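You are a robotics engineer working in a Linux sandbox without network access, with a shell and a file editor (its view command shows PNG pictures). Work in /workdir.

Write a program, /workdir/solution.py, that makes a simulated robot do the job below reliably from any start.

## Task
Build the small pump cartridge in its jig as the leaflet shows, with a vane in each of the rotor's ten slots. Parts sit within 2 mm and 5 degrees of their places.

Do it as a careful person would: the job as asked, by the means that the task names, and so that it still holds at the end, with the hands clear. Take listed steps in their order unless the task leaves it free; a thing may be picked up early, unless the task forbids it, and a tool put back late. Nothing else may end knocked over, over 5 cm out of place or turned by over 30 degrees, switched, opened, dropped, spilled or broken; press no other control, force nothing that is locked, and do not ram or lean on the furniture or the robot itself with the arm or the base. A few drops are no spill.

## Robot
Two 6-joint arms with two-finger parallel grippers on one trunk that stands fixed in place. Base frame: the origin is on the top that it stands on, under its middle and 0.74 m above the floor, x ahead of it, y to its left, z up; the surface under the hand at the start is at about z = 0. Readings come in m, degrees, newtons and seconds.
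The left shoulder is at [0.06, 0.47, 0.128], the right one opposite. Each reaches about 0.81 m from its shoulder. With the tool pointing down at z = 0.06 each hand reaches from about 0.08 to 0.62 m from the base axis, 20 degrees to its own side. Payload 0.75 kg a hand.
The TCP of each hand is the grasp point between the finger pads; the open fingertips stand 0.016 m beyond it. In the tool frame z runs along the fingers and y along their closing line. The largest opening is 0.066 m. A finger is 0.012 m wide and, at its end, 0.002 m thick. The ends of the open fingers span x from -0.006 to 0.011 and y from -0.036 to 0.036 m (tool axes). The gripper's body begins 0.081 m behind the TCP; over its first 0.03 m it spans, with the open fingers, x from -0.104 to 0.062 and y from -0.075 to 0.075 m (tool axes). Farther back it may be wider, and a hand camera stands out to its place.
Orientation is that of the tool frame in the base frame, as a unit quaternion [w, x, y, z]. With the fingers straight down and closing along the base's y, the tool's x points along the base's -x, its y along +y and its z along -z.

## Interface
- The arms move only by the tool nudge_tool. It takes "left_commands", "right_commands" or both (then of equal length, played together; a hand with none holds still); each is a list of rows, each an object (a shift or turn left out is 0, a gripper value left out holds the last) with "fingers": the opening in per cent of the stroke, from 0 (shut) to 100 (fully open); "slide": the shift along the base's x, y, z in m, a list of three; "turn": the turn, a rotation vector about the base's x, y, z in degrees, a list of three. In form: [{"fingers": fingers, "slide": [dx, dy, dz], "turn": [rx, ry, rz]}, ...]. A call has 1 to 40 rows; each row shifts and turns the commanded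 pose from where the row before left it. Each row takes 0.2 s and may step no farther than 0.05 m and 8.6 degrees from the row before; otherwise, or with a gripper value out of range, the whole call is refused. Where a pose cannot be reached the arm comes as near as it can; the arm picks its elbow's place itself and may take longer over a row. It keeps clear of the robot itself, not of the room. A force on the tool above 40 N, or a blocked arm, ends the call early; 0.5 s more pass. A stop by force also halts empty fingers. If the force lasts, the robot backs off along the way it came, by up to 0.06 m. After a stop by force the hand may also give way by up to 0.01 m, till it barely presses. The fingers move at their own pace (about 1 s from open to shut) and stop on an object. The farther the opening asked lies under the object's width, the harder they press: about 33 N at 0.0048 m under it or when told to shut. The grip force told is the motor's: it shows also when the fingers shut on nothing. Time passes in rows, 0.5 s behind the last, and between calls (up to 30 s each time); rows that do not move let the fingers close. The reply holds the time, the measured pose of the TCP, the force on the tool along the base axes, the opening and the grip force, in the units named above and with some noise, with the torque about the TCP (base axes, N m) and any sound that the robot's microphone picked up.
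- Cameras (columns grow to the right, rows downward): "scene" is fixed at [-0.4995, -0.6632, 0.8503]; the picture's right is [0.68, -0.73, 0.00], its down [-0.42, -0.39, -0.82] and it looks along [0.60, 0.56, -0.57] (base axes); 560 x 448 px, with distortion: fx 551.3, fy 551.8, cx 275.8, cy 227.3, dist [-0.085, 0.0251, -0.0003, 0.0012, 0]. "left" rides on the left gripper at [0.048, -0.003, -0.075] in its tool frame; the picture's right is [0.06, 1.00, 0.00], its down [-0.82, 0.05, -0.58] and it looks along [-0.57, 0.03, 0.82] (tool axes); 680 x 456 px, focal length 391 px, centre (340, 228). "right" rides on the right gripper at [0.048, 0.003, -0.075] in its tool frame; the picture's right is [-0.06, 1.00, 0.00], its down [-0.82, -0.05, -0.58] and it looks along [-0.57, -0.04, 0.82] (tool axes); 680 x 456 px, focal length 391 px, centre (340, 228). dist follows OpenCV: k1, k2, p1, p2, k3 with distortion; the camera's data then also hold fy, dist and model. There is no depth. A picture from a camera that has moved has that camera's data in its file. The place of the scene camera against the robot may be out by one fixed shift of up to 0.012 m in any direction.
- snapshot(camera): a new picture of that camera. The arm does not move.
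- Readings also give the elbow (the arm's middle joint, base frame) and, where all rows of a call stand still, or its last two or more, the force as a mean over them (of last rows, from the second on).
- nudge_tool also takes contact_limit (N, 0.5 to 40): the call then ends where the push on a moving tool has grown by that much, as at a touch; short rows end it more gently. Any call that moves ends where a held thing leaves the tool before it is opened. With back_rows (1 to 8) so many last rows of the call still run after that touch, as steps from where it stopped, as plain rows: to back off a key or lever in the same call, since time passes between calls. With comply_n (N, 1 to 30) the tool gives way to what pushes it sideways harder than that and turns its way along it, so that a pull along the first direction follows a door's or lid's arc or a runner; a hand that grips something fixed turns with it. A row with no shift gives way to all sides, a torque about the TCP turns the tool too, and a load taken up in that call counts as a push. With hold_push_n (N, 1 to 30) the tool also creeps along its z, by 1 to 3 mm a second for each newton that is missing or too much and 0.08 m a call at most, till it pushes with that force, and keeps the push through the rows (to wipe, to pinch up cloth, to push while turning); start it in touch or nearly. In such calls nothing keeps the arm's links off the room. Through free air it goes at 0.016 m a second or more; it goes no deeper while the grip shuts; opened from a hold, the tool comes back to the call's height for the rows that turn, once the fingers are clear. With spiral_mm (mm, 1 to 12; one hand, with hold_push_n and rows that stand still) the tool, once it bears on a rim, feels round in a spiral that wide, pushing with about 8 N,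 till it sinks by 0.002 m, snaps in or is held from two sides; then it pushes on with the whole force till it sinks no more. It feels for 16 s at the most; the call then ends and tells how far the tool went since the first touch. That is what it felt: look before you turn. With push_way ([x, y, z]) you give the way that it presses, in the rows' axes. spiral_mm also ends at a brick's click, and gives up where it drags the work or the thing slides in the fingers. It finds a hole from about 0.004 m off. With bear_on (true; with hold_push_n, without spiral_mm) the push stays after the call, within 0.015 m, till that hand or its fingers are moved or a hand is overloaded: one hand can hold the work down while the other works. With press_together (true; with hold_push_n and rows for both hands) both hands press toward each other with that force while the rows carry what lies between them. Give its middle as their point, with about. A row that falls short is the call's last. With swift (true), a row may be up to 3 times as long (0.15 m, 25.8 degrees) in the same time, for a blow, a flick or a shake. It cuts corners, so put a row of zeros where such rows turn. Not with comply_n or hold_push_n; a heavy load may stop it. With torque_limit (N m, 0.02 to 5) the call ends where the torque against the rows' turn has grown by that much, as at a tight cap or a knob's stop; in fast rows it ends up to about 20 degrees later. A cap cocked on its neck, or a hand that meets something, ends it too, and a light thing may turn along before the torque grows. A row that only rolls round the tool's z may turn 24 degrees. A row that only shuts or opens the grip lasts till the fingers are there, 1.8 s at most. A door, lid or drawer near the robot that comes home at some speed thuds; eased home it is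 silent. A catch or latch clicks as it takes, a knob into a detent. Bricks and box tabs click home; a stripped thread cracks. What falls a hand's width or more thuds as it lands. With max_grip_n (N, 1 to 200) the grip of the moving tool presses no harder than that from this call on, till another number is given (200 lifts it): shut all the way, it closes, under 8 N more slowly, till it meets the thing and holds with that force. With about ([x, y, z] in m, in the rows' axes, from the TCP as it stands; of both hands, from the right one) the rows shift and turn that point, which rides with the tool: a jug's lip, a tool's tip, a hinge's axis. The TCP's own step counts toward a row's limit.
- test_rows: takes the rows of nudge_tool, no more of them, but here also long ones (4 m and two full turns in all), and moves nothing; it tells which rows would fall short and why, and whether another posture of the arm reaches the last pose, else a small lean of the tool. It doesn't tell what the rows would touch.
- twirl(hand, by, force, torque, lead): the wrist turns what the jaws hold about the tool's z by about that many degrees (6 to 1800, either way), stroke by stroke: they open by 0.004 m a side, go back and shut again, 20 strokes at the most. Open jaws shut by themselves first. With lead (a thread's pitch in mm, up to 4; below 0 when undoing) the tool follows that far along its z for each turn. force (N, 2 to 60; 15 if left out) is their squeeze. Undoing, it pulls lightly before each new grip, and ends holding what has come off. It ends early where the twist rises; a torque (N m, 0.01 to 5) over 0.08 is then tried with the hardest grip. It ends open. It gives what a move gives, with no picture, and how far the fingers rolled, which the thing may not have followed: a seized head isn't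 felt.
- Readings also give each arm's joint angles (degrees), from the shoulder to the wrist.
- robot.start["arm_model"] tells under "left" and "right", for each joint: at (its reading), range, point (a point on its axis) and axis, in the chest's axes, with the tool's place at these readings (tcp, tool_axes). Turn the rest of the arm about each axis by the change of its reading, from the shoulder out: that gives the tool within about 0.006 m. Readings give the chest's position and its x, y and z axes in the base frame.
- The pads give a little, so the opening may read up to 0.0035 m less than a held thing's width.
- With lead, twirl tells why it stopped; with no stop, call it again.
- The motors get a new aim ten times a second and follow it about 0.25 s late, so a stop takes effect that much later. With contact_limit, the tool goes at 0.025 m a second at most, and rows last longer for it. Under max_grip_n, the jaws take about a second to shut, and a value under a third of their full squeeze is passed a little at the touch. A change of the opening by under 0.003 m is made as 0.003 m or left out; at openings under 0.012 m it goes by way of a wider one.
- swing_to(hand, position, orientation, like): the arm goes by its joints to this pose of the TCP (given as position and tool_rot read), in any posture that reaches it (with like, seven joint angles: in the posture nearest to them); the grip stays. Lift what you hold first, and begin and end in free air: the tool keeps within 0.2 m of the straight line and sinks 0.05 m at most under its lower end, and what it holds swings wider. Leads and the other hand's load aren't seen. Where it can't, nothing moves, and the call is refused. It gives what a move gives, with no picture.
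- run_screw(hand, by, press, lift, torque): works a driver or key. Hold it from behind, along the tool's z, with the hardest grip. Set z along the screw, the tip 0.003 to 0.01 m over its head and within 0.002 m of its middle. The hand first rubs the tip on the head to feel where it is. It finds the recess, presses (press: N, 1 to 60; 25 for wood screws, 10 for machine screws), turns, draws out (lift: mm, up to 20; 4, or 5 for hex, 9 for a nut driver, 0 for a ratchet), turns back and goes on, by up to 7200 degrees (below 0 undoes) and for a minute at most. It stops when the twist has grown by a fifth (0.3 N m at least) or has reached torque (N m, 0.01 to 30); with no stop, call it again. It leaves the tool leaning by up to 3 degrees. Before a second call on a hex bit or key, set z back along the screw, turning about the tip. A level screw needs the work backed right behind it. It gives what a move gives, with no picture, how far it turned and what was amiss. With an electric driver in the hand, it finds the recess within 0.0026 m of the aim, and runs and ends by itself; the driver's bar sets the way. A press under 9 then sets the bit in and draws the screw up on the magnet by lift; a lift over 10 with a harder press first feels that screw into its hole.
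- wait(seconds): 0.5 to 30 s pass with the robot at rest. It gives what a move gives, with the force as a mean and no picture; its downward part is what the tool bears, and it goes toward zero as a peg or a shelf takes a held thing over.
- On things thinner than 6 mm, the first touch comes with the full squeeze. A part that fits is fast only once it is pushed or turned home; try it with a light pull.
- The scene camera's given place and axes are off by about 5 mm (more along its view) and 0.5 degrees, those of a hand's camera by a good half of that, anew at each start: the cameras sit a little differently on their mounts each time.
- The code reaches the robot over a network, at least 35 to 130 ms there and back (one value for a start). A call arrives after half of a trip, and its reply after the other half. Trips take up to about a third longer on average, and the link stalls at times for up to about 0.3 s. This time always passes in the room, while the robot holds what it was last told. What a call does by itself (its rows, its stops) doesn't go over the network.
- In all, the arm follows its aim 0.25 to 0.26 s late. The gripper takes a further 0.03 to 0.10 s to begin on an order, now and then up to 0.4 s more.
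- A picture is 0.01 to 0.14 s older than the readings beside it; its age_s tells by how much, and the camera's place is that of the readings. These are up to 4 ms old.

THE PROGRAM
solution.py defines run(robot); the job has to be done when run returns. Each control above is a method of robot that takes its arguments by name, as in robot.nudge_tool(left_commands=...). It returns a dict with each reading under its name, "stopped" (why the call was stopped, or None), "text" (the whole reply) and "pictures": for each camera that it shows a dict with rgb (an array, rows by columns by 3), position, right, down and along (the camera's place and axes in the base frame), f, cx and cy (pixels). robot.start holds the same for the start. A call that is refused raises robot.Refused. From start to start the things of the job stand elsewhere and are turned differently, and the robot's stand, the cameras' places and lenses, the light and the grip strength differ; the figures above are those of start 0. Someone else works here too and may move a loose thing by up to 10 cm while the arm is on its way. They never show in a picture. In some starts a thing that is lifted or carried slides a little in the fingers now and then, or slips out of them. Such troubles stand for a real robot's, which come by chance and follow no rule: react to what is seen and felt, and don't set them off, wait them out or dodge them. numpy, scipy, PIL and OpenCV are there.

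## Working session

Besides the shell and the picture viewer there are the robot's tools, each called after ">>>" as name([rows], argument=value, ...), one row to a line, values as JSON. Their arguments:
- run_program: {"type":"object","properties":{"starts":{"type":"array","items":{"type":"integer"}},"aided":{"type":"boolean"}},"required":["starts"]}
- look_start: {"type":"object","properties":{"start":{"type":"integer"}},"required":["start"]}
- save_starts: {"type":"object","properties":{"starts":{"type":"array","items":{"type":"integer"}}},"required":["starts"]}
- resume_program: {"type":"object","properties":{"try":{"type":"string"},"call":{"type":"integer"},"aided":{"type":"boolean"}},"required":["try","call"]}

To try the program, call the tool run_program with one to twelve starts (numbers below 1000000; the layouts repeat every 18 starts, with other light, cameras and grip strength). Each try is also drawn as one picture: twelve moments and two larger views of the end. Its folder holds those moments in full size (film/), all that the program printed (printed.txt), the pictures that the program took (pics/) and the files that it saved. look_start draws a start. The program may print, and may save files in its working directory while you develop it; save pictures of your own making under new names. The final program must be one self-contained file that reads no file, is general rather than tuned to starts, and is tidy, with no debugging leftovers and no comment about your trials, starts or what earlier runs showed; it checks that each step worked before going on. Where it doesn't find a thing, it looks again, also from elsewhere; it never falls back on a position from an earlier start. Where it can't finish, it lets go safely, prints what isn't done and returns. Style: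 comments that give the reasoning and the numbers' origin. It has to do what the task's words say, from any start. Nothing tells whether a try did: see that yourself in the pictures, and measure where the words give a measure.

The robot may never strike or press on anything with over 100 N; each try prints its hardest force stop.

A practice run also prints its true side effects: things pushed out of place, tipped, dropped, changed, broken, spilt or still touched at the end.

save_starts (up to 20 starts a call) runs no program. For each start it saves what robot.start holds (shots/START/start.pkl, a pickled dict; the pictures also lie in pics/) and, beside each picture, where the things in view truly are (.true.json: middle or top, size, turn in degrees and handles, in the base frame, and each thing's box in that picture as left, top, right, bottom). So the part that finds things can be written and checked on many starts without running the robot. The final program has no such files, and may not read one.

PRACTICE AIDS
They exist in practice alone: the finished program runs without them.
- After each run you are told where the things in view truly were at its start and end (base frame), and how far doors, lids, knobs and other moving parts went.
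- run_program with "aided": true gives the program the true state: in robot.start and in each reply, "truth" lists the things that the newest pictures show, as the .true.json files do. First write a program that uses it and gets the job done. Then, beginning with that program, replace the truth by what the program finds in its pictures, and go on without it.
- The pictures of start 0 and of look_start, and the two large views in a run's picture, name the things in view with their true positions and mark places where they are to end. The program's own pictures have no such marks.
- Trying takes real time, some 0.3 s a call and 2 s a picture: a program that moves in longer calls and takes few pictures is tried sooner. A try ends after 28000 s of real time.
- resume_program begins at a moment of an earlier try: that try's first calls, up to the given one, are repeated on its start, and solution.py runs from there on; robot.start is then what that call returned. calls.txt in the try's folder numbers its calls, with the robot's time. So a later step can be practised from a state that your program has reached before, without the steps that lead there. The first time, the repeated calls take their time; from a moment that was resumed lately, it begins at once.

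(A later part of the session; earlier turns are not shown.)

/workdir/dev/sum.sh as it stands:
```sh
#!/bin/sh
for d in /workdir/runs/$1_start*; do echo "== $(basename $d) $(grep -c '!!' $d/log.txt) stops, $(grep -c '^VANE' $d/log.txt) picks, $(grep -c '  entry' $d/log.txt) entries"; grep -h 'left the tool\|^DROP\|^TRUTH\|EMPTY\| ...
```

>>> run_program(starts=[36,37,38,39,40,41,42,43,46,47,50,52], aided=true)

```text
start 36: the program ran to its end; ended at 435 s after 258 calls; force stops 0; side effects: none; picture: runs/025_start36/film.png
truly, at the start (base frame, m): slotted rotor middle [0.333, 0.179, 0.017], turned 109.0 degrees; small cam ring middle [0.122, 0.123, 0.017], turned 135.0 degrees; inlet cover middle [0.39, 0.047, 0.014], turned 22.0 degrees; small vane middle [0.156, -0.067, 0.021], turned 19.0 degrees; small vane middle [0.166, -0.096, 0.021], turned 19.0 degrees; small vane middle [0.175, -0.124, 0.021], turned 19.0 degrees; small vane middle [0.185, -0.152, 0.021], turned 19.0 degrees; small vane middle [0.195, -0.181, 0.021], turned 19.0 degrees; small vane middle [0.192, -0.055, 0.021], turned 19.0 degrees; small vane middle [0.201, -0.083, 0.021], turned 19.0 degrees; small vane middle [0.211, -0.112, 0.021], turned 19.0 degrees; small vane middle [0.221, -0.14, 0.021], turned 19.0 degrees; small vane middle [0.231, -0.168, 0.021], turned 19.0 degrees; outlet plate middle [0.27, 0.05, 0.041], turned -90.0 degrees; leaflet middle [0.573, 0.087, 0.133], turned -91.0 degrees; vane block middle [0.193, -0.118, 0.008], turned -71.0 degrees
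truly, at the end (base frame, m): small cam ring middle [0.27, 0.05, 0.049], turned -90.0 degrees; inlet cover middle [0.27, 0.05, 0.08], turned 90.0 degrees; small vane middle [0.156, -0.067, 0.021], turned 19.0 degrees; small vane middle [0.166, -0.096, 0.021], turned 19.0 degrees; small vane middle [0.175, -0.124, 0.021], turned 19.0 degrees; small vane middle [0.185, -0.152, 0.021], turned 19.0 degrees; small vane middle [0.192, -0.055, 0.021], turned 19.0 degrees; small vane middle [0.201, -0.083, 0.021], turned 19.0 degrees; small vane middle [0.211, -0.112, 0.021], turned 19.0 degrees; outlet plate middle [0.27, 0.05, 0.041], turned -90.0 degrees; vane block middle [0.193, -0.118, 0.008], turned -71.0 degrees; leaflet middle [0.573, 0.087, 0.133], turned -91.0 degrees; box of nitrile gloves middle [0.62, -0.48, 0.033], turned -98.0 degrees

start 37: the program ran to its end; ended at 488 s after 282 calls; force stops 0; side effects: vc rotor on the floor; picture: runs/025_start37/film.png
truly, at the start (base frame, m): slotted rotor middle [0.461, 0.345, 0.017], turned -161.0 degrees; small cam ring middle [0.206, 0.384, 0.017], turned 45.0 degrees; inlet cover middle [0.397, 0.178, 0.014], turned 62.0 degrees; small vane middle [0.114, 0.05, 0.021], turned -4.0 degrees; small vane middle [0.112, 0.02, 0.021], turned -4.0 degrees; small vane middle [0.11, -0.01, 0.021], turned -4.0 degrees; small vane middle [0.108, -0.04, 0.021], turned -4.0 degrees; small vane middle [0.105, -0.07, 0.021], turned -4.0 degrees; small vane middle [0.152, 0.047, 0.021], turned -4.0 degrees; small vane middle [0.15, 0.017, 0.021], turned -4.0 degrees; small vane middle [0.148, -0.013, 0.021], turned -4.0 degrees; small vane middle [0.146, -0.043, 0.021], turned -4.0 degrees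; small vane middle [0.143, -0.073, 0.021], turned -4.0 degrees; outlet plate middle [0.27, 0.05, 0.041], turned -90.0 degrees; leaflet middle [0.605, -0.026, 0.133], turned -91.0 degrees; vane block middle [0.129, -0.011, 0.008], turned -94.0 degrees
truly, at the end (base frame, m): small cam ring middle [0.206, 0.384, 0.017], turned 45.0 degrees; inlet cover middle [0.397, 0.178, 0.014], turned 62.0 degrees; small vane middle [0.114, 0.05, 0.021], turned -4.0 degrees; small vane middle [0.112, 0.02, 0.021], turned -4.0 degrees; small vane middle [0.11, -0.01, 0.021], turned -4.0 degrees; small vane middle [0.108, -0.04, 0.021], turned -4.0 degrees; small vane middle [0.105, -0.07, 0.021], turned -4.0 degrees; small vane middle [0.152, 0.047, 0.021], turned -4.0 degrees; small vane middle [0.15, 0.017, 0.021], turned -4.0 degrees; small vane middle [0.148, -0.013, 0.021], turned -4.0 degrees; small vane middle [0.146, -0.043, 0.021], turned -4.0 degrees; small vane middle [0.143, -0.073, 0.021], turned -4.0 degrees; vane block middle [0.129, -0.011, 0.008], turned -94.0 degrees; outlet plate middle [0.27, 0.05, 0.041], turned -89.0 degrees; lid middle [0.62, 0.61, 0.153], turned -80.0 degrees

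start 38: the program ran to its end; ended at 340 s after 210 calls; force stops 0; side effects: none; picture: runs/025_start38/film.png
truly, at the start (base frame, m): slotted rotor middle [0.063, 0.178, 0.017], turned 92.0 degrees; small cam ring middle [0.438, 0.478, 0.017], turned 107.0 degrees; inlet cover middle [0.279, 0.34, 0.014], turned -89.0 degrees; small vane middle [0.29, 0.046, 0.021], turned -1.0 degrees; small vane middle [0.289, 0.016, 0.021], turned -1.0 degrees; small vane middle [0.289, -0.014, 0.021], turned -1.0 degrees; small vane middle [0.288, -0.044, 0.021], turned -1.0 degrees; small vane middle [0.287, -0.074, 0.021], turned -1.0 degrees; small vane middle [0.328, 0.045, 0.021], turned -1.0 degrees; small vane middle [0.327, 0.015, 0.021], turned -1.0 degrees; small vane middle [0.327, -0.015, 0.021], turned -1.0 degrees; small vane middle [0.326, -0.045, 0.021], turned -1.0 degrees; small vane middle [0.325, -0.075, 0.021], turned -1.0 degrees; outlet plate middle [0.27, 0.15, 0.041], turned -90.0 degrees; vane block middle [0.308, -0.015, 0.008], turned -91.0 degrees; leaflet middle [0.525, 0.127, 0.133], turned -105.0 degrees
truly, at the end (base frame, m): small cam ring middle [0.27, 0.15, 0.049], turned 89.0 degrees; inlet cover middle [0.27, 0.15, 0.08], turned -91.0 degrees; small vane middle [0.29, 0.046, 0.021], turned -1.0 degrees; small vane middle [0.289, 0.016, 0.021], turned -1.0 degrees; small vane middle [0.289, -0.014, 0.021], turned -1.0 degrees; small vane middle [0.288, -0.044, 0.021], turned -1.0 degrees; small vane middle [0.287, -0.074, 0.021], turned -1.0 degrees; small vane middle [0.328, 0.045, 0.021], turned -1.0 degrees; small vane middle [0.327, 0.015, 0.021], turned -1.0 degrees; small vane middle [0.327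, -0.015, 0.021], turned -1.0 degrees; small vane middle [0.326, -0.045, 0.021], turned -1.0 degrees; small vane middle [0.325, -0.075, 0.021], turned -1.0 degrees; outlet plate middle [0.27, 0.15, 0.041], turned -91.0 degrees; vane block middle [0.308, -0.015, 0.008], turned -91.0 degrees; leaflet middle [0.525, 0.127, 0.133], turned -105.0 degrees; box of nitrile gloves middle [0.62, -0.38, 0.033], turned -98.0 degrees

start 39: the program ran to its end; ended at 538 s after 321 calls; force stops 0; side effects: none; picture: runs/025_start39/film.png
truly, at the start (base frame, m): slotted rotor middle [0.201, 0.313, 0.017], turned 138.0 degrees; small cam ring middle [0.318, 0.413, 0.017], turned 97.0 degrees; inlet cover middle [0.349, 0.208, 0.014], turned 50.0 degrees; box of nitrile gloves middle [0.57, -0.38, 0.033], turned -98.0 degrees; outlet plate middle [0.22, 0.15, 0.041], turned -90.0 degrees; leaflet middle [0.544, 0.085, 0.133], turned -93.0 degrees; lid middle [0.57, 0.71, 0.153], turned -80.0 degrees
truly, at the end (base frame, m): small cam ring middle [0.22, 0.15, 0.049], turned 90.0 degrees; inlet cover middle [0.22, 0.15, 0.08], turned 89.0 degrees; small vane middle [0.102, 0.045, 0.021], turned 21.0 degrees; small vane middle [0.113, 0.017, 0.021], turned 21.0 degrees; small vane middle [0.124, -0.011, 0.021], turned 21.0 degrees; small vane middle [0.135, -0.039, 0.021], turned 21.0 degrees; small vane middle [0.146, -0.067, 0.021], turned 21.0 degrees; small vane middle [0.138, 0.059, 0.021], turned 21.0 degrees; small vane middle [0.149, 0.031, 0.021], turned 21.0 degrees; small vane middle [0.16, 0.003, 0.021], turned 21.0 degrees; small vane middle [0.17, -0.025, 0.021], turned 21.0 degrees; outlet plate middle [0.22, 0.15, 0.041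], turned -90.0 degrees; vane block middle [0.142, -0.004, 0.008], turned -69.0 degrees; leaflet middle [0.544, 0.085, 0.133], turned -93.0 degrees; box of nitrile gloves middle [0.57, -0.38, 0.033], turned -98.0 degrees

start 40: the program ran to its end; ended at 112 s after 56 calls; force stops 0; side effects: none; picture: runs/025_start40/film.png
truly, at the start (base frame, m): slotted rotor middle [0.412, -0.072, 0.017], turned -142.0 degrees; small cam ring middle [0.237, 0.174, 0.017], turned 100.0 degrees; inlet cover middle [0.396, 0.193, 0.014], turned -159.0 degrees; small vane middle [0.153, -0.16, 0.021], turned 28.0 degrees; small vane middle [0.167, -0.186, 0.021], turned 28.0 degrees; small vane middle [0.181, -0.213, 0.021], turned 28.0 degrees; small vane middle [0.195, -0.239, 0.021], turned 28.0 degrees; small vane middle [0.209, -0.266, 0.021], turned 28.0 degrees; small vane middle [0.187, -0.142, 0.021], turned 28.0 degrees; small vane middle [0.201, -0.168, 0.021], turned 28.0 degrees; small vane middle [0.215, -0.195, 0.021], turned 28.0 degrees; small vane middle [0.229, -0.221, 0.021], turned 28.0 degrees; small vane middle [0.243, -0.248, 0.021], turned 28.0 degrees; outlet plate middle [0.27, 0.0, 0.041], turned -90.0 degrees; vane block middle [0.198, -0.204, 0.008], turned -62.0 degrees; leaflet middle [0.589, -0.092, 0.133], turned -90.0 degrees
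truly, at the end (base frame, m): slotted rotor middle [0.412, -0.072, 0.017], turned -142.0 degrees; small cam ring middle [0.237, 0.174, 0.017], turned 100.0 degrees; inlet cover middle [0.396, 0.193, 0.014], turned -159.0 degrees; small vane middle [0.153, -0.16, 0.021], turned 28.0 degrees; small vane middle [0.209, -0.266, 0.021], turned 28.0 degrees; small vane middle [0.187, -0.142, 0.021], turned 28.0 degrees; small vane middle [0.229, -0.221, 0.021], turned 28.0 degrees; small vane middle [0.243, -0.248, 0.021], turned 28.0 degrees; vane block middle [0.198, -0.204, 0.008], turned -62.0 degrees; outlet plate middle [0.27, 0.0, 0.041], turned -90.0 degrees; lid middle [0.62, 0.56, 0.153], turned -80.0 degrees; penetrating oil can middle [0.62, 0.56, 0.081], turned -80.0 degrees

start 41: the program ran to its end; ended at 334 s after 225 calls; force stops 0; side effects: none; picture: runs/025_start41/film.png
truly, at the start (base frame, m): slotted rotor middle [0.04, 0.198, 0.017], turned -147.0 degrees; small cam ring middle [0.302, 0.461, 0.017], turned -63.0 degrees; inlet cover middle [0.293, 0.291, 0.014], turned 155.0 degrees; small vane middle [0.205, -0.033, 0.021], turned 23.0 degrees; small vane middle [0.216, -0.06, 0.021], turned 23.0 degrees; small vane middle [0.228, -0.088, 0.021], turned 23.0 degrees; small vane middle [0.24, -0.116, 0.021], turned 23.0 degrees; small vane middle [0.251, -0.143, 0.021], turned 23.0 degrees; small vane middle [0.24, -0.018, 0.021], turned 23.0 degrees; small vane middle [0.251, -0.045, 0.021], turned 23.0 degrees; small vane middle [0.263, -0.073, 0.021], turned 23.0 degrees; small vane middle [0.275, -0.101, 0.021], turned 23.0 degrees; small vane middle [0.286, -0.128, 0.021], turned 23.0 degrees; outlet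 plate middle [0.27, 0.15, 0.041], turned -90.0 degrees; vane block middle [0.245, -0.08, 0.008], turned -67.0 degrees; leaflet middle [0.535, 0.079, 0.133], turned -71.0 degrees
truly, at the end (base frame, m): small cam ring middle [0.27, 0.15, 0.049], turned -90.0 degrees; inlet cover middle [0.27, 0.15, 0.08], turned 90.0 degrees; small vane middle [0.205, -0.033, 0.021], turned 23.0 degrees; small vane middle [0.216, -0.06, 0.021], turned 23.0 degrees; small vane middle [0.228, -0.088, 0.021], turned 23.0 degrees; small vane middle [0.24, -0.116, 0.021], turned 23.0 degrees; small vane middle [0.251, -0.143, 0.021], turned 23.0 degrees; small vane middle [0.24, -0.018, 0.021], turned 23.0 degrees; small vane middle [0.251, -0.045, 0.021], turned 23.0 degrees; small vane middle [0.263, -0.073, 0.021], turned 23.0 degrees; small vane middle [0.275, -0.101, 0.021], turned 23.0 degrees; small vane middle [0.286, -0.128, 0.021], turned 23.0 degrees; outlet plate middle [0.27, 0.15, 0.041], turned -90.0 degrees; leaflet middle [0.535, 0.079, 0.133], turned -71.0 degrees; vane block middle [0.245, -0.08, 0.008], turned -67.0 degrees; box of nitrile gloves middle [0.62, -0.38, 0.033], turned -98.0 degrees

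start 42: the program ran to its end; ended at 450 s after 284 calls; force stops 0; side effects: none; picture: runs/025_start42/film.png
truly, at the start (base frame, m): slotted rotor middle [0.291, 0.164, 0.017], turned -179.0 degrees; small cam ring middle [0.256, 0.321, 0.017], turned -69.0 degrees; inlet cover middle [0.421, 0.179, 0.014], turned 174.0 degrees; small vane middle [0.171, -0.055, 0.021], turned -38.0 degrees; small vane middle [0.152, -0.078, 0.021], turned -38.0 degrees; small vane middle [0.134, -0.102, 0.021], turned -38.0 degrees; small vane middle [0.115, -0.125, 0.021], turned -38.0 degrees; small vane middle [0.096, -0.149, 0.021], turned -38.0 degrees; small vane middle [0.201, -0.078, 0.021], turned -38.0 degrees; small vane middle [0.182, -0.102, 0.021], turned -38.0 degrees; small vane middle [0.163, -0.125, 0.021], turned -38.0 degrees; small vane middle [0.145, -0.149, 0.021], turned -38.0 degrees; small vane middle [0.126, -0.172, 0.021], turned -38.0 degrees; outlet plate middle [0.27, 0.05, 0.041], turned -90.0 degrees; leaflet middle [0.604, -0.055, 0.133], turned -91.0 degrees; vane block middle [0.148, -0.113, 0.008], turned -128.0 degrees
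truly, at the end (base frame, m): small cam ring middle [0.27, 0.05, 0.049], turned -91.0 degrees; inlet cover middle [0.27, 0.05, 0.08], turned -90.0 degrees; small vane middle [0.171, -0.055, 0.021], turned -38.0 degrees; small vane middle [0.152, -0.078, 0.021], turned -38.0 degrees; small vane middle [0.134, -0.102, 0.021], turned -38.0 degrees; small vane middle [0.115, -0.125, 0.021], turned -38.0 degrees; small vane middle [0.096, -0.149, 0.021], turned -38.0 degrees; small vane middle [0.201, -0.078, 0.021], turned -38.0 degrees; small vane middle [0.182, -0.102, 0.021], turned -38.0 degrees; small vane middle [0.163, -0.125, 0.021], turned -38.0 degrees; small vane middle [0.145, -0.149, 0.021], turned -38.0 degrees; small vane middle [0.126, -0.172, 0.021], turned -38.0 degrees; outlet plate middle [0.27, 0.05, 0.041], turned -91.0 degrees; vane block middle [0.148, -0.113, 0.008], turned -128.0 degrees; leaflet middle [0.604, -0.055, 0.133], turned -91.0 degrees; box of nitrile gloves middle [0.62, -0.48, 0.033], turned -98.0 degrees

start 43: the program ran to its end; ended at 216 s after 139 calls; force stops 0; side effects: none; picture: runs/025_start43/film.png
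truly, at the start (base frame, m): slotted rotor middle [0.146, 0.233, 0.017], turned 161.0 degrees; small cam ring middle [0.365, 0.338, 0.017], turned 65.0 degrees; inlet cover middle [0.388, 0.067, 0.014], turned 162.0 degrees; small vane middle [0.147, 0.102, 0.021], turned -25.0 degrees; small vane middle [0.135, 0.075, 0.021], turned -25.0 degrees; small vane middle [0.122, 0.047, 0.021], turned -25.0 degrees; small vane middle [0.11, 0.02, 0.021], turned -25.0 degrees; small vane middle [0.097, -0.007, 0.021], turned -25.0 degrees; small vane middle [0.182, 0.086, 0.021], turned -25.0 degrees; small vane middle [0.17, 0.059, 0.021], turned -25.0 degrees; small vane middle [0.157, 0.032, 0.021], turned -25.0 degrees; small vane middle [0.144, 0.004, 0.021], turned -25.0 degrees; small vane middle [0.132, -0.023, 0.021], turned -25.0 degrees; box of nitrile gloves middle [0.62, -0.38, 0.033], turned -98.0 degrees; lid middle [0.62, 0.71, 0.153], turned -80.0 degrees; outlet plate middle [0.27, 0.15, 0.041], turned -90.0 degrees
truly, at the end (base frame, m): small cam ring middle [0.27, 0.15, 0.049], turned 89.0 degrees; inlet cover middle [0.27, 0.15, 0.08], turned -91.0 degrees; small vane middle [0.147, 0.102, 0.021], turned -25.0 degrees; small vane middle [0.135, 0.075, 0.021], turned -25.0 degrees; small vane middle [0.122, 0.047, 0.021], turned -25.0 degrees; small vane middle [0.11, 0.02, 0.021], turned -25.0 degrees; small vane middle [0.097, -0.007, 0.021], turned -25.0 degrees; small vane middle [0.182, 0.086, 0.021], turned -25.0 degrees; small vane middle [0.17, 0.059, 0.021], turned -25.0 degrees; small vane middle [0.157, 0.032, 0.021], turned -25.0 degrees; small vane middle [0.144, 0.004, 0.021], turned -25.0 degrees; small vane middle [0.132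, -0.023, 0.021], turned -25.0 degrees; outlet plate middle [0.27, 0.15, 0.041], turned -91.0 degrees; vane block middle [0.14, 0.039, 0.008], turned -115.0 degrees; leaflet middle [0.56, 0.144, 0.133], turned -90.0 degrees; box of nitrile gloves middle [0.62, -0.38, 0.033], turned -98.0 degrees

start 46: the program ran to its end; ended at 618 s after 370 calls; force stops 0; side effects: none; picture: runs/025_start46/film.png
truly, at the start (base frame, m): slotted rotor middle [0.317, -0.075, 0.017], turned -81.0 degrees; small cam ring middle [0.065, 0.143, 0.017], turned -80.0 degrees; inlet cover middle [0.348, 0.115, 0.014], turned 25.0 degrees; lid middle [0.57, 0.51, 0.153], turned -80.0 degrees; penetrating oil can middle [0.57, 0.51, 0.081], turned -80.0 degrees; leaflet middle [0.515, -0.229, 0.133], turned -85.0 degrees; vane block middle [0.108, -0.229, 0.008], turned -110.0 degrees; outlet plate middle [0.22, -0.05, 0.041], turned -90.0 degrees
truly, at the end (base frame, m): small cam ring middle [0.22, -0.05, 0.049], turned -87.0 degrees; inlet cover middle [0.22, -0.05, 0.08], turned -87.0 degrees; small vane middle [0.11, -0.166, 0.021], turned -20.0 degrees; small vane middle [0.1, -0.194, 0.021], turned -20.0 degrees; small vane middle [0.09, -0.222, 0.021], turned -20.0 degrees; small vane middle [0.08, -0.251, 0.021], turned -20.0 degrees; small vane middle [0.07, -0.279, 0.021], turned -20.0 degrees; small vane middle [0.146, -0.179, 0.021], turned -20.0 degrees; small vane middle [0.136, -0.207, 0.021], turned -20.0 degrees; small vane middle [0.126, -0.235, 0.021], turned -20.0 degrees; small vane middle [0.116, -0.263, 0.021], turned -20.0 degrees; small vane middle [0.106, -0.292, 0.021], turned -20.0 degrees; outlet plate middle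 [0.22, -0.05, 0.041], turned -87.0 degrees; vane block middle [0.108, -0.229, 0.008], turned -110.0 degrees; leaflet middle [0.515, -0.229, 0.133], turned -85.0 degrees; box of nitrile gloves middle [0.57, -0.58, 0.033], turned -98.0 degrees

start 47: the program ran to its end; ended at 331 s after 207 calls; force stops 1, the hardest at 40 N; side effects: none; picture: runs/025_start47/film.png
truly, at the start (base frame, m): slotted rotor middle [0.195, 0.345, 0.017], turned -82.0 degrees; small cam ring middle [0.302, 0.509, 0.017], turned 72.0 degrees; inlet cover middle [0.417, 0.143, 0.014], turned 173.0 degrees; vane block middle [0.235, -0.015, 0.008], turned -93.0 degrees; outlet plate middle [0.27, 0.15, 0.041], turned -90.0 degrees; leaflet middle [0.586, 0.065, 0.133], turned -89.0 degrees
truly, at the end (base frame, m): small cam ring middle [0.27, 0.15, 0.049], turned -83.0 degrees; inlet cover middle [0.27, 0.15, 0.08], turned 97.0 degrees; outlet plate middle [0.27, 0.15, 0.041], turned -83.0 degrees; vane block middle [0.235, -0.015, 0.008], turned -93.0 degrees; leaflet middle [0.586, 0.065, 0.133], turned -89.0 degrees; box of nitrile gloves middle [0.62, -0.38, 0.033], turned -98.0 degrees

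start 50: the program ran to its end; ended at 371 s after 241 calls; force stops 0; side effects: none; picture: runs/025_start50/film.png
truly, at the start (base frame, m): slotted rotor middle [0.348, 0.165, 0.017], turned -52.0 degrees; small cam ring middle [0.33, 0.306, 0.017], turned -48.0 degrees; inlet cover middle [0.05, 0.153, 0.014], turned 161.0 degrees; small vane middle [0.229, -0.053, 0.021], turned -15.0 degrees; small vane middle [0.221, -0.082, 0.021], turned -15.0 degrees; small vane middle [0.213, -0.111, 0.021], turned -15.0 degrees; small vane middle [0.205, -0.14, 0.021], turned -15.0 degrees; small vane middle [0.197, -0.169, 0.021], turned -15.0 degrees; small vane middle [0.265, -0.063, 0.021], turned -15.0 degrees; small vane middle [0.258, -0.091, 0.021], turned -15.0 degrees; small vane middle [0.25, -0.12, 0.021], turned -15.0 degrees; small vane middle [0.242, -0.149, 0.021], turned -15.0 degrees; small vane middle [0.234, -0.178, 0.021], turned -15.0 degrees; outlet plate middle [0.22, 0.1, 0.041], turned -90.0 degrees; leaflet middle [0.554, 0.048, 0.133], turned -91.0 degrees; vane block middle [0.231, -0.116, 0.008], turned -105.0 degrees
truly, at the end (base frame, m): small cam ring middle [0.22, 0.1, 0.049], turned -91.0 degrees; inlet cover middle [0.22, 0.1, 0.08], turned -92.0 degrees; small vane middle [0.229, -0.053, 0.021], turned -15.0 degrees; small vane middle [0.221, -0.082, 0.021], turned -15.0 degrees; small vane middle [0.213, -0.111, 0.021], turned -15.0 degrees; small vane middle [0.205, -0.14, 0.021], turned -15.0 degrees; small vane middle [0.197, -0.169, 0.021], turned -15.0 degrees; small vane middle [0.265, -0.063, 0.021], turned -15.0 degrees; small vane middle [0.258, -0.091, 0.021], turned -15.0 degrees;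 small vane middle [0.25, -0.12, 0.021], turned -15.0 degrees; small vane middle [0.242, -0.149, 0.021], turned -15.0 degrees; small vane middle [0.234, -0.178, 0.021], turned -15.0 degrees; outlet plate middle [0.22, 0.1, 0.041], turned -91.0 degrees; vane block middle [0.231, -0.116, 0.008], turned -105.0 degrees; leaflet middle [0.554, 0.048, 0.133], turned -91.0 degrees; box of nitrile gloves middle [0.57, -0.43, 0.033], turned -98.0 degrees

start 52: the program ran to its end; ended at 566 s after 303 calls; force stops 0; side effects: none; picture: runs/025_start52/film.png
truly, at the start (base frame, m): slotted rotor middle [0.309, 0.013, 0.017], turned 10.0 degrees; small cam ring middle [0.293, 0.378, 0.017], turned -160.0 degrees; inlet cover middle [0.26, 0.134, 0.014], turned -101.0 degrees; small vane middle [0.054, -0.092, 0.021], turned 6.0 degrees; small vane middle [0.057, -0.122, 0.021], turned 6.0 degrees; small vane middle [0.06, -0.152, 0.021], turned 6.0 degrees; small vane middle [0.063, -0.182, 0.021], turned 6.0 degrees; small vane middle [0.067, -0.211, 0.021], turned 6.0 degrees; small vane middle [0.092, -0.088, 0.021], turned 6.0 degrees; small vane middle [0.095, -0.118, 0.021], turned 6.0 degrees; small vane middle [0.098, -0.148, 0.021], turned 6.0 degrees; small vane middle [0.101, -0.178, 0.021], turned 6.0 degrees; small vane middle [0.104, -0.207, 0.021], turned 6.0 degrees; lid middle [0.52, 0.56, 0.153], turned -80.0 degrees; penetrating oil can middle [0.52, 0.56, 0.081], turned -80.0 degrees; box of nitrile gloves middle [0.52, -0.53, 0.033], turned -98.0 degrees
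truly, at the end (base frame, m): slotted rotor middle [0.17, 0.0, 0.049], turned 125.0 degrees; small cam ring middle [0.17, -0.001, 0.049], turned 90.0 degrees; inlet cover middle [0.191, 0.187, 0.014], turned 128.0 degrees; small vane middle [0.054, -0.092, 0.021], turned 6.0 degrees; small vane middle [0.057, -0.122, 0.021], turned 6.0 degrees; small vane middle [0.06, -0.152, 0.021], turned 6.0 degrees; small vane middle [0.063, -0.182, 0.021], turned 6.0 degrees; small vane middle [0.067, -0.211, 0.021], turned 6.0 degrees; small vane middle [0.092, -0.088, 0.021], turned 6.0 degrees; small vane middle [0.095, -0.118, 0.021], turned 6.0 degrees; small vane middle [0.098, -0.148, 0.021], turned 6.0 degrees; small vane middle [0.101, -0.178, 0.021], turned 6.0 degrees; small vane middle [0.104, -0.207, 0.021], turned 6.0 degrees; outlet plate middle [0.17, 0.0, 0.041], turned -90.0 degrees; box of nitrile gloves middle [0.52, -0.53, 0.033], turned -98.0 degrees; vane block middle [0.079, -0.15, 0.008], turned -84.0 degrees
```

```bash
cd /workdir && ls && wc -l src/*.py && dev/sum.sh 025 | head -150
```

```text
dev
old
pics
runs
shots
solution.py
src
start0
  115 src/a_head.py
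  187 src/b_shapes.py
  208 src/c_vision.py
  285 src/d_arm.py
  137 src/e_bench.py
  299 src/f_parts.py
  234 src/g_vanes.py
 1465 total
== 025_start36 0 stops, 0 picks, 4 entries
 1 DROP rotor (281.5 55.7 109.1) jig (279.2 53.2 2.8)
 1 TRUTH slotted rotor [270.  50.  49.] yaw 53.0 tilt 0
 1 The rotor: it slipped out of the fingers.
 1 DROP ring (168.8 114.1 39.5) jig (278.9 53.3 2.3)
 1 TRUTH small cam ring [124. 131.  17.] yaw 130.0 tilt 0
 1 The ring: it slipped out of the fingers.
 1 DROP cover (348.0 28.2 168.4) jig (278.6 53.1 2.1)
 1 TRUTH inlet cover [377.  19.  14.] yaw 114.0 tilt 0
 1 The cover: it slipped out of the fingers.
 1 DONE time 434.4 22.347783357
== 025_start37 1 stops, 0 picks, 0 entries
 1 DROP rotor (281.9 113.9 145.5) jig (272.8 52.9 4.0)
 1 TRUTH slotted rotor [689. 369.  31.] yaw -164.0 tilt 90
 1 The rotor: it slipped out of the fingers.
 2 The rotor: cannot find the rotor.
 1 The end: the rotor could not be built in
 1 DONE time 487.9 34.650921213
== 025_start38 1 stops, 0 picks, 3 entries
 1 DROP rotor (71.7 179.5 76.3) jig (277.2 150.0 2.1)
 1 TRUTH slotted rotor [ 63. 192.  17.] yaw 92.0 tilt 0
 1 The rotor: it slipped out of the fingers.
 1 DROP ring (414.3 462.4 153.3) jig (277.4 150.2 2.4)
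 1 TRUTH small cam ring [425. 443.  17.] yaw 103.0 tilt 0
 1 The ring: it slipped out of the fingers.
 1 DROP cover (276.7 147.3 99.1) jig (277.2 150.9 1.5)
 1 TRUTH inlet cover [270. 150.  80.] yaw -91.0 tilt 0
 1 The cover: it slipped out of the fingers.
 1 DONE time 340.3 18.176800998
== 025_start39 0 stops, 0 picks, 2 entries
 1 DROP rotor (221.4 149.4 107.0) jig (225.5 150.4 0.9)
 1 TRUTH slotted rotor [220. 150.  49.] yaw 129.0 tilt 0
 1 The rotor: it slipped out of the fingers.
 1 DROP ring (322.2 373.5 74.1) jig (225.3 150.2 1.1)
 1 TRUTH small cam ring [316. 419.  17.] yaw 98.0 tilt 0
 1 The ring: it slipped out of the fingers.
 1 DROP cover (263.1 204.0 145.6) jig (226.5 151.6 0.3)
 1 TRUTH inlet cover [256. 221.  44.] yaw 99.0 tilt 53
 1 The cover: it slipped out of the fingers.
 1 The cover: cannot find the cover.
 1 DONE time 537.5 54.566865497
== 025_start40 0 stops, 0 picks, 0 entries
 1 <run_path>.Trouble: cannot find the cover
== 025_start41 2 stops, 0 picks, 3 entries
 1 DROP rotor (50.8 200.9 77.4) jig (277.1 151.8 3.1)
 1 TRUTH slotted rotor [ 40. 187.  17.] yaw -145.0 tilt 0
 1 The rotor: it slipped out of the fingers.
 1 DROP ring (293.4 479.6 152.1) jig (277.3 151.8 3.5)
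 1 TRUTH small cam ring [301. 436.  17.] yaw -70.0 tilt 0
 1 The ring: it slipped out of the fingers.
 1 DROP cover (302.8 288.3 150.6) jig (278.5 152.7 2.5)
 1 TRUTH inlet cover [300. 287.  14.] yaw 150.0 tilt 0
 1 The cover: it slipped out of the fingers.
 1 DONE time 333.8 16.043151868
== 025_start42 1 stops, 0 picks, 3 entries
 1 DROP rotor (297.5 168.1 36.6) jig (273.9 49.3 2.3)
 1 TRUTH slotted rotor [289. 167.  17.] yaw -179.0 tilt 0
 1 The rotor: it slipped out of the fingers.
 1 DROP ring (282.0 140.6 149.7) jig (273.5 49.2 2.1)
 1 TRUTH small cam ring [277. 268.  17.] yaw 2.0 tilt 0
 1 The ring: it slipped out of the fingers.
 1 DROP cover (273.5 47.5 109.6) jig (275.1 49.7 1.5)
 1 TRUTH inlet cover [269.  52.  86.] yaw -89.0 tilt 7
 1 The cover: it slipped out of the fingers.
 1  !! t388.1 left stopped in row 8 (left hand): the held thing left the tool; the commanded pose is now the measured one {} (274.7 48.8 138.6)
 1 The cover: it slipped out of the fingers.
 1 DONE time 449.5 44.452642263
== 025_start43 0 stops, 0 picks, 2 entries
 1 DROP rotor (255.3 148.3 75.1) jig (257.5 147.5 1.8)
 1 TRUTH slotted rotor [270. 150.  49.] yaw 162.0 tilt 0
 1 The rotor: it slipped out of the fingers.
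 1 DROP ring (263.0 107.5 96.9) jig (257.5 147.7 2.2)
 1 TRUTH small cam ring [270. 150.  49.] yaw 89.0 tilt 0
 1 The ring: it slipped out of the fingers.
 1 DROP cover (257.9 142.7 121.3) jig (257.0 147.5 1.0)
 1 TRUTH inlet cover [270. 150.  80.] yaw -91.0 tilt 0
 1 The cover: it slipped out of the fingers.
 1 DONE time 215.7 11.841477003
== 025_start46 0 stops, 0 picks, 6 entries
 1 DROP rotor (318.6 -69.9 54.1) jig (227.8 -46.7 3.4)
 1 TRUTH slotted rotor [ 307. -107.   17.] yaw -80.0 tilt 0
 1 The rotor: it slipped out of the fingers.
 1 The ring: it does not sit in the fingers as it should.
 1 DROP ring (211.6 2.6 122.5) jig (203.7 -55.2 -2.5)
 1 TRUTH small cam ring [228. -11.  61.] yaw -97.0 tilt 51
 1 The ring: it slipped out of the fingers.
 1 DROP cover (328.5 110.0 61.6) jig (202.8 -54.3 -3.2)
 1 TRUTH inlet cover [343. 118.  14.] yaw 22.0 tilt 0
 1 The cover: it slipped out of the fingers.
 1 DONE time 617.9 50.844165955
== 025_start47 1 stops, 0 picks, 1 entries
 1 DROP rotor (268.4 158.0 114.6) jig (273.0 158.4 2.8)
 1 TRUTH slotted rotor [270. 150.  49.] yaw -87.0 tilt 0
 1 The rotor: it slipped out of the fingers.
 1 DROP ring (268.6 199.1 131.5) jig (272.9 158.7 3.4)
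 1 TRUTH small cam ring [272. 151.  88.] yaw -92.0 tilt 6
 1 The ring: it slipped out of the fingers.
 1 The ring: stopped in row 2 (left hand): the force on the tool passed its limit at 40 N (the readings are from after the stop); the commanded pose is n
 1 DROP cover (276.7 159.7 96.9) jig (273.4 158.2 0.8)
 1 TRUTH inlet cover [270. 150.  80.] yaw 97.0 tilt 0
 1 The cover: it slipped out of the fingers.
 1 DONE time 331.2 22.137424711
== 025_start50 2 stops, 0 picks, 3 entries
 1 DROP rotor (330.6 155.7 156.7) jig (223.0 99.8 3.1)
 1 TRUTH slotted rotor [323. 154.  17.] yaw -59.0 tilt 0
 1 The rotor: it slipped out of the fingers.
 1 DROP ring (306.5 338.0 39.2) jig (222.6 100.0 3.1)
 1 TRUTH small cam ring [327. 307.  17.] yaw -48.0 tilt 0
 1 The ring: it slipped out of the fingers.
 1 DROP cover (57.6 150.4 152.8) jig (223.0 100.2 1.9)
 1 TRUTH inlet cover [ 53. 150.  14.] yaw 160.0 tilt 0
 1 The cover: it slipped out of the fingers.
 1 DONE time 370.6 18.492904828
== 025_start52 1 stops, 0 picks, 1 entries
 1  !! t136.6 right stopped in row 9 (right hand): the held thing left the tool; the commanded pose is now the measured one {} (297.9 9.6 68.9)
 1 The rotor: it slipped out of the fingers.
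 1 DROP rotor (163.7 -0.6 116.7) jig (158.5 0.3 3.1)
 1 TRUTH slotted rotor [167.   4.  83.] yaw 88.0 tilt 18
 1 The rotor: it slipped out of the fingers.
 1 DROP ring (174.0 40.6 111.7) jig (167.7 0.1 0.2)
 1 TRUTH small cam ring [170.   0.  49.] yaw 90.0 tilt 0
 1 The ring: it slipped out of the fingers.
 1 DROP cover (168.2 41.1 134.0) jig (167.8 -0.8 -0.7)
 1 TRUTH inlet cover [191. 187.  14.] yaw 128.0 tilt 180
 1 The cover: it slipped out of the fingers.
 2 The cover: it is no longer where it was.
 1 The end: the cover could not be built in
 1 DONE time 566.1 87.465548907
```

```bash
cd /workdir && cat src/a_head.py src/b_shapes.py
```

```text
"""Builds the small pump cartridge: rotor, cam ring, ten vanes, inlet cover.

Lengths are in mm and angles in degrees; poses are 4x4 matrices in the base frame.
"""
import copy
from collections import namedtuple

import cv2
import numpy as np
from scipy.optimize import least_squares
from scipy.spatial.transform import Rotation

UP = np.array([0.0, 0.0, 1.0])


class Trouble(Exception):
    """A step that could not be done."""


class Slip(Trouble):
    """What a hand held has left it."""


class Halt(Trouble):
    """A move was ended by force. The command then falls back to where the arm is, and a loaded arm sags."""


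# ---------------------------------------------------------------- poses

def rot(vector):
    """Rotation matrix of a rotation vector in degrees."""
    return cv2.Rodrigues(np.radians(np.asarray(vector, float)))[0]


def rotvec(matrix):
    return Rotation.from_matrix(matrix[:3, :3]).as_rotvec(degrees=True)


def pose(place=(0, 0, 0), axes=None):
    T = np.eye(4)
    T[:3, 3] = place
    if axes is not None:
        T[:3, :3] = axes
    return T


def level(place, yaw):
    """An upright pose."""
    return pose(place, rot(UP * yaw))


def inv(T):
    return pose(-T[:3, :3].T @ T[:3, 3], T[:3, :3].T)


def apply(T, points):
    return np.asarray(points, float) @ T[:3, :3].T + T[:3, 3]


def nudged(T, twist):
    """T shifted by twist[:3] and turned about its own origin by twist[3:], along the outer axes."""
    return pose(T[:3, 3] + twist[:3], rot(twist[3:]) @ T[:3, :3])


def twist_to(T, goal):
    """The twist with which nudged() takes T to goal."""
    return np.r_[goal[:3, 3] - T[:3, 3], rotvec(goal[:3, :3] @ T[:3, :3].T)]


def raised(T, height):
    return pose(T[:3, 3] + UP * height, T[:3, :3])


def at_height(T, height):
    return raised(T, height - T[2, 3])


def upright(T):
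    return level(T[:3, 3], yaw_of(T))


def yaw_of(T):
    return np.degrees(np.arctan2(T[1, 0] - T[0, 1], T[0, 0] + T[1, 1]))


def tilt_of(T):
    return np.degrees(np.arccos(np.clip(T[2, 2], -1, 1)))


def wrap(angle, period=360.0):
    return (angle + period / 2) % period - period / 2


def polar(radius, angle, z=0.0):
    return np.array([radius * np.cos(np.radians(angle)), radius * np.sin(np.radians(angle)), z])


def bearing(vector):
    return np.degrees(np.arctan2(vector[1], vector[0]))


def norm(vector):
    return float(np.linalg.norm(vector))


def unit(vectors):
    return vectors / np.maximum(np.linalg.norm(vectors, axis=-1, keepdims=True), 1e-9)


def pointing_down(yaw, lean=0.0):
    """Tool axes with the fingers down. The camera then looks along the bearing yaw;
    a positive lean swings the fingertips back under it, so that it looks more steeply."""
    return rot(UP * yaw) @ rot([0, 180 + lean, 0])



# ---------------------------------------------------------------- what the things look like
# All sizes were measured in close pictures from many sides. Each thing has its origin in
# the middle of its underside; x runs through the dowel pins (or their holes, or a slot).

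JIG_TOP = 14.0
PLATE_TOP = 32.0
SHAFT_TOP = 73.0
PIN_TOP = 75.0
PIN_X = 38.8
BODY = 34.0                       # height of the rotor, the ring and the vanes
STACK_TOP = PLATE_TOP + BODY
ROTOR_RADIUS = 31.0
SLOT_PITCH = 36.0
SLOT_FOOT = 20.7                  # radius at which a slot begins
RING_RADIUS = 46.0
RING_BORE = (31.7, 34.5)          # half axes of the cam
BOSS_RADIUS, BOSS_TOP = 18.3, 28.0
VANE_WIDTH, VANE_THICKNESS = 9.6, 2.8
BLOCK_TOP = 16.0
POCKETS = [np.array([x, y, 4.0]) for x in (-19.0, 19.0) for y in (-60.0, -30.0, 0.0, 30.0, 60.0)]
BOLT_HOLES = [polar(40.0, angle)[:2] for angle in (48, 132, 228, 312)]
PIN_HOLES = [(-PIN_X, 0.0), (PIN_X, 0.0)]
FINGERTIP = np.array([3.5, 0.0, 15.3])   # middle of the pads' end, in the tool frame

# edges: rows of (point, tangent, dark), where dark is 1 if the left side is the darker one,
#     -1 if the right side is, and 0 if that depends on the light
# posts: upright cylinders (x, y, radius, from z, to z), whose outline depends on the viewer
# solid: tells which points lie inside, so that hidden edges are left out
# faces: heights of the edges that are seen from anywhere above, used in searching
# period: the turn after which the thing looks the same
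Shape = namedtuple("Shape", "name edges posts solid faces period")


def arc(radius, z, centre=(0, 0), span=(0, 360), dark=0, spacing=2.0):
    """Edge samples on a level circle or ellipse, anticlockwise."""
    a, b = np.broadcast_to(radius, 2)
    count = max(3, int(np.radians(span[1] - span[0]) * a / spacing))
    t = np.radians(span[0] + (span[1] - span[0]) * (np.arange(count) + 0.5) / count)
    points = np.c_[centre[0] + a * np.cos(t), centre[1] + b * np.sin(t), np.full(count, z)]
    return np.c_[points, unit(np.c_[-a * np.sin(t), b * np.cos(t), 0 * t]), np.full(count, dark)]


def line(start, end, dark=0, spacing=2.0):
    start, way = np.array(start, float), np.subtract(end, start)
    count = max(2, int(norm(way) / spacing))
    points = start + np.outer((np.arange(count) + 0.5) / count, way)
    return np.c_[points, np.tile(unit(way), (count, 1)), np.full(count, dark)]


def rectangle(half_x, half_y, z, corner, dark=0, spacing=2.0):
    """The four sides of a level rectangle without its corners, anticlockwise."""
    sides = [line([half_x, corner - half_y, z], [half_x, half_y - corner, z], dark, spacing),
             line([half_x - corner, half_y, z], [corner - half_x, half_y, z], dark, spacing)]
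    return repeated(sides, (0, 180))


def moved(edges, T):
    return np.c_[apply(T, edges[:, :3]), edges[:, 3:6] @ T[:3, :3].T, edges[:, 6]]


def repeated(pieces, angles):
    return np.vstack([moved(np.vstack(pieces), level((0, 0, 0), angle)) for angle in angles])


def in_post(points, radius, top, centre=(0, 0), bottom=-1.0):
    """Solids are kept 0.3 mm small, so that they do not hide their own edges."""
    x, y, z = np.moveaxis(points, -1, 0)
    return (np.hypot(x - centre[0], y - centre[1]) < radius - 0.3) & (z > bottom) & (z < top - 0.3)


def in_box(points, half_x, half_y, top):
    x, y, z = np.moveaxis(points, -1, 0)
    return (abs(x) < half_x - 0.3) & (abs(y) < half_y - 0.3) & (z > 0.3) & (z < top - 0.3)


def plate_shape():
    port = [arc(34.3, PLATE_TOP, span=(25, 65), dark=1), arc(31.3, PLATE_TOP, span=(25, 65), dark=-1),
            arc(1.5, PLATE_TOP, polar(32.8, 64.9), (95, 215), dark=1),
            arc(1.5, PLATE_TOP, polar(32.8, 25.1), (235, 355), dark=1)]
    edges = [arc(45.66, PLATE_TOP, spacing=3), arc(6.24, SHAFT_TOP), repeated(port, (0, 90, 180, 270))]
    edges += [arc(2.08, PLATE_TOP, hole, dark=1, spacing=1.3) for hole in BOLT_HOLES]
    edges += [arc(1.6, PIN_TOP, pin, spacing=1.2) for pin in PIN_HOLES]
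    posts = [(0, 0, 8.64, PLATE_TOP + 3, SHAFT_TOP - 3)]
    posts += [(x, y, 2.41, PLATE_TOP + 3, PIN_TOP - 2) for x, y in PIN_HOLES]

    def solid(p):
        return (in_post(p, RING_RADIUS - 0.3, PLATE_TOP) | in_post(p, 8.4, SHAFT_TOP - 1)
                | in_post(abs(p), 2.2, PIN_TOP - 1, PIN_HOLES[1]))
    return Shape("plate", np.vstack(edges), posts, solid, (PLATE_TOP,), 180)


def jig_shape():
    """The plate with the jig's foot. The plate can turn a little in it, so this is only for finding it."""
    foot = rectangle(51.7, 64.7, JIG_TOP, corner=12, spacing=4)
    return PLATE._replace(name="jig", edges=np.vstack([PLATE.edges, foot]), faces=(JIG_TOP, PLATE_TOP))


def rotor_shape():
    half = 1.9
    sector = [arc(30.65, BODY, span=(5, 31)), arc(ROTOR_RADIUS, 0, span=(5, 31), spacing=4),
              line([SLOT_FOOT, 1.4, BODY], [SLOT_FOOT, -1.4, BODY], spacing=0.9),
              line([SLOT_FOOT + 0.7, -half, BODY], [30, -half, BODY], spacing=1.2),
              line([30, half, BODY], [SLOT_FOOT + 0.7, half, BODY], spacing=1.2)]
    edges = np.vstack([arc(9.5, BODY), repeated(sector, np.arange(10) * SLOT_PITCH)])
    return Shape("rotor", edges, [(0, 0, ROTOR_RADIUS, 2, BODY - 2)],
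                 lambda p: in_post(p, ROTOR_RADIUS - 0.3, BODY), (BODY,), SLOT_PITCH)


def ring_shape():
    edges = [arc(45.6, BODY, spacing=3), arc(RING_RADIUS, 0, spacing=5),
             arc((32.4, 35.15), BODY, spacing=3), arc(RING_BORE, 0, spacing=5)]
    edges += [arc(2.8, BODY, hole, dark=1, spacing=1.2) for hole in BOLT_HOLES + PIN_HOLES]

    def solid(p):
        in_bore = np.hypot(p[..., 0] / RING_BORE[0], p[..., 1] / RING_BORE[1]) < 1.02
        return in_post(p, RING_RADIUS - 0.3, BODY) & ~in_bore
    return Shape("ring", np.vstack(edges), [(0, 0, RING_RADIUS, 2, BODY - 2)], solid, (BODY,), 180)


def filled_ring_shape():
    """The ring round the rotor: the gap between them is nearly black, and hides the bore's wall."""
    edges = [arc(45.6, BODY, spacing=3), arc(RING_RADIUS, 0, spacing=5), arc((31.9, 34.7), BODY - 0.5, dark=1)]
    edges += [arc(2.4, BODY - 0.4, hole, dark=1, spacing=1.2) for hole in BOLT_HOLES]
    edges += [arc(2.8, BODY, hole, spacing=1.2) for hole in PIN_HOLES]
    return RING._replace(edges=np.vstack(edges), solid=lambda p: in_post(p, RING_RADIUS - 0.3, BODY - 0.8))


def cover_shape():
    top, notch_x, notch_y = 12.0, 13.8, 34.7
    half = [arc(45.7, top, span=(-70, 70), spacing=3), arc(RING_RADIUS, 0, span=(-70, 70), spacing=5),
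            line([-12, notch_y, top], [12, notch_y, top])]
    half += [line([x, notch_y + 0.5, top], [x, 43, top], spacing=1.4) for x in (-notch_x, notch_x)]
    edges = [repeated(half, (0, 180)), arc(BOSS_RADIUS - 0.3, BOSS_TOP, spacing=3),
             arc(BOSS_RADIUS, top, spacing=4), arc(11.0, BOSS_TOP, spacing=3), arc(9.0, BOSS_TOP, spacing=3)]
    edges += [arc(2.8, top, hole, dark=1, spacing=1.2) for hole in BOLT_HOLES + PIN_HOLES]

    def solid(p):
        in_notch = (abs(p[..., 0]) < notch_x + 0.3) & (abs(p[..., 1]) > notch_y - 0.3)
        return in_post(p, RING_RADIUS - 0.3, top) & ~in_notch | in_post(p, BOSS_RADIUS - 0.3, BOSS_TOP)
    return Shape("cover", np.vstack(edges), [(0, 0, BOSS_RADIUS, top + 1, BOSS_TOP - 1)], solid,
                 (top, BOSS_TOP), 180)


def block_shape():
    mouth = rectangle(5.75, 2.5, BLOCK_TOP, corner=0.6)
    edges = [rectangle(36, 77, BLOCK_TOP, corner=7, spacing=3), rectangle(36, 77, 0, corner=7, dark=1, spacing=4)]
    edges += [moved(mouth, pose([x, y, 0])) for x, y, _ in POCKETS]
    return Shape("block", np.vstack(edges), [], lambda p: in_box(p, 36, 77, BLOCK_TOP), (BLOCK_TOP,), 180)


def vane_shape():
    x, y = VANE_WIDTH / 2, VANE_THICKNESS / 2
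    edges = [rectangle(x, y, z, corner=0.4, spacing=0.6) for z in (0, BODY)]
    edges += [line([i, j, 1], [i, j, BODY - 1], spacing=1.5) for i in (-x, x) for j in (-y, y)]
    return Shape("vane", np.vstack(edges), [], lambda p: in_box(p, x, y, BODY), (BODY,), 180)


def combined(bodies):
    """One shape for upright bodies (shape, pose) that sit on each other, the uppermost last."""
    edges = np.vstack([moved(shape.edges, T) for shape, T in bodies])
    posts = [(*apply(T, [x, y, 0])[:2], radius, low + T[2, 3], high + T[2, 3])
             for shape, T in bodies for x, y, radius, low, high in shape.posts]
    top, seat = bodies[-1]
    return Shape("jig", edges, posts, lambda p: np.any([shape.solid(apply(inv(T), p)) for shape, T in bodies], 0),
                 tuple(z + seat[2, 3] for z in top.faces), 180)


def finger_corners(opening, side):
    """Corners of a finger's outline as its own camera sees it, in the tool frame."""
    corners = np.array([[-17.93, 4.56, -30.0], [-1.52, 0, 15.3], [8.48, 0, 15.3], [8.48, 1.55, 15.3],
                        [14.39, 15.33, -15.0]])
    return (corners + [0, opening / 2, 0]) * [1, side, 1]


def finger_shape(opening):
    edges = []
    for side in (-1, 1):
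        corners = finger_corners(opening, side)
        for a, b, spacing in zip(corners, corners[1:], (1.6, 0.6, 0.5, 1.2)):
            edges.append(line(a + 0.12 * (b - a), b - 0.12 * (b - a), dark=-side, spacing=spacing))
    return Shape("fingers", np.vstack(edges), [], lambda p: np.zeros(p.shape[:-1], bool), (), 360)


PLATE, ROTOR, RING, COVER = plate_shape(), rotor_shape(), ring_shape(), cover_shape()
JIG, FILLED_RING, BLOCK, VANE = jig_shape(), filled_ring_shape(), block_shape(), vane_shape()
```

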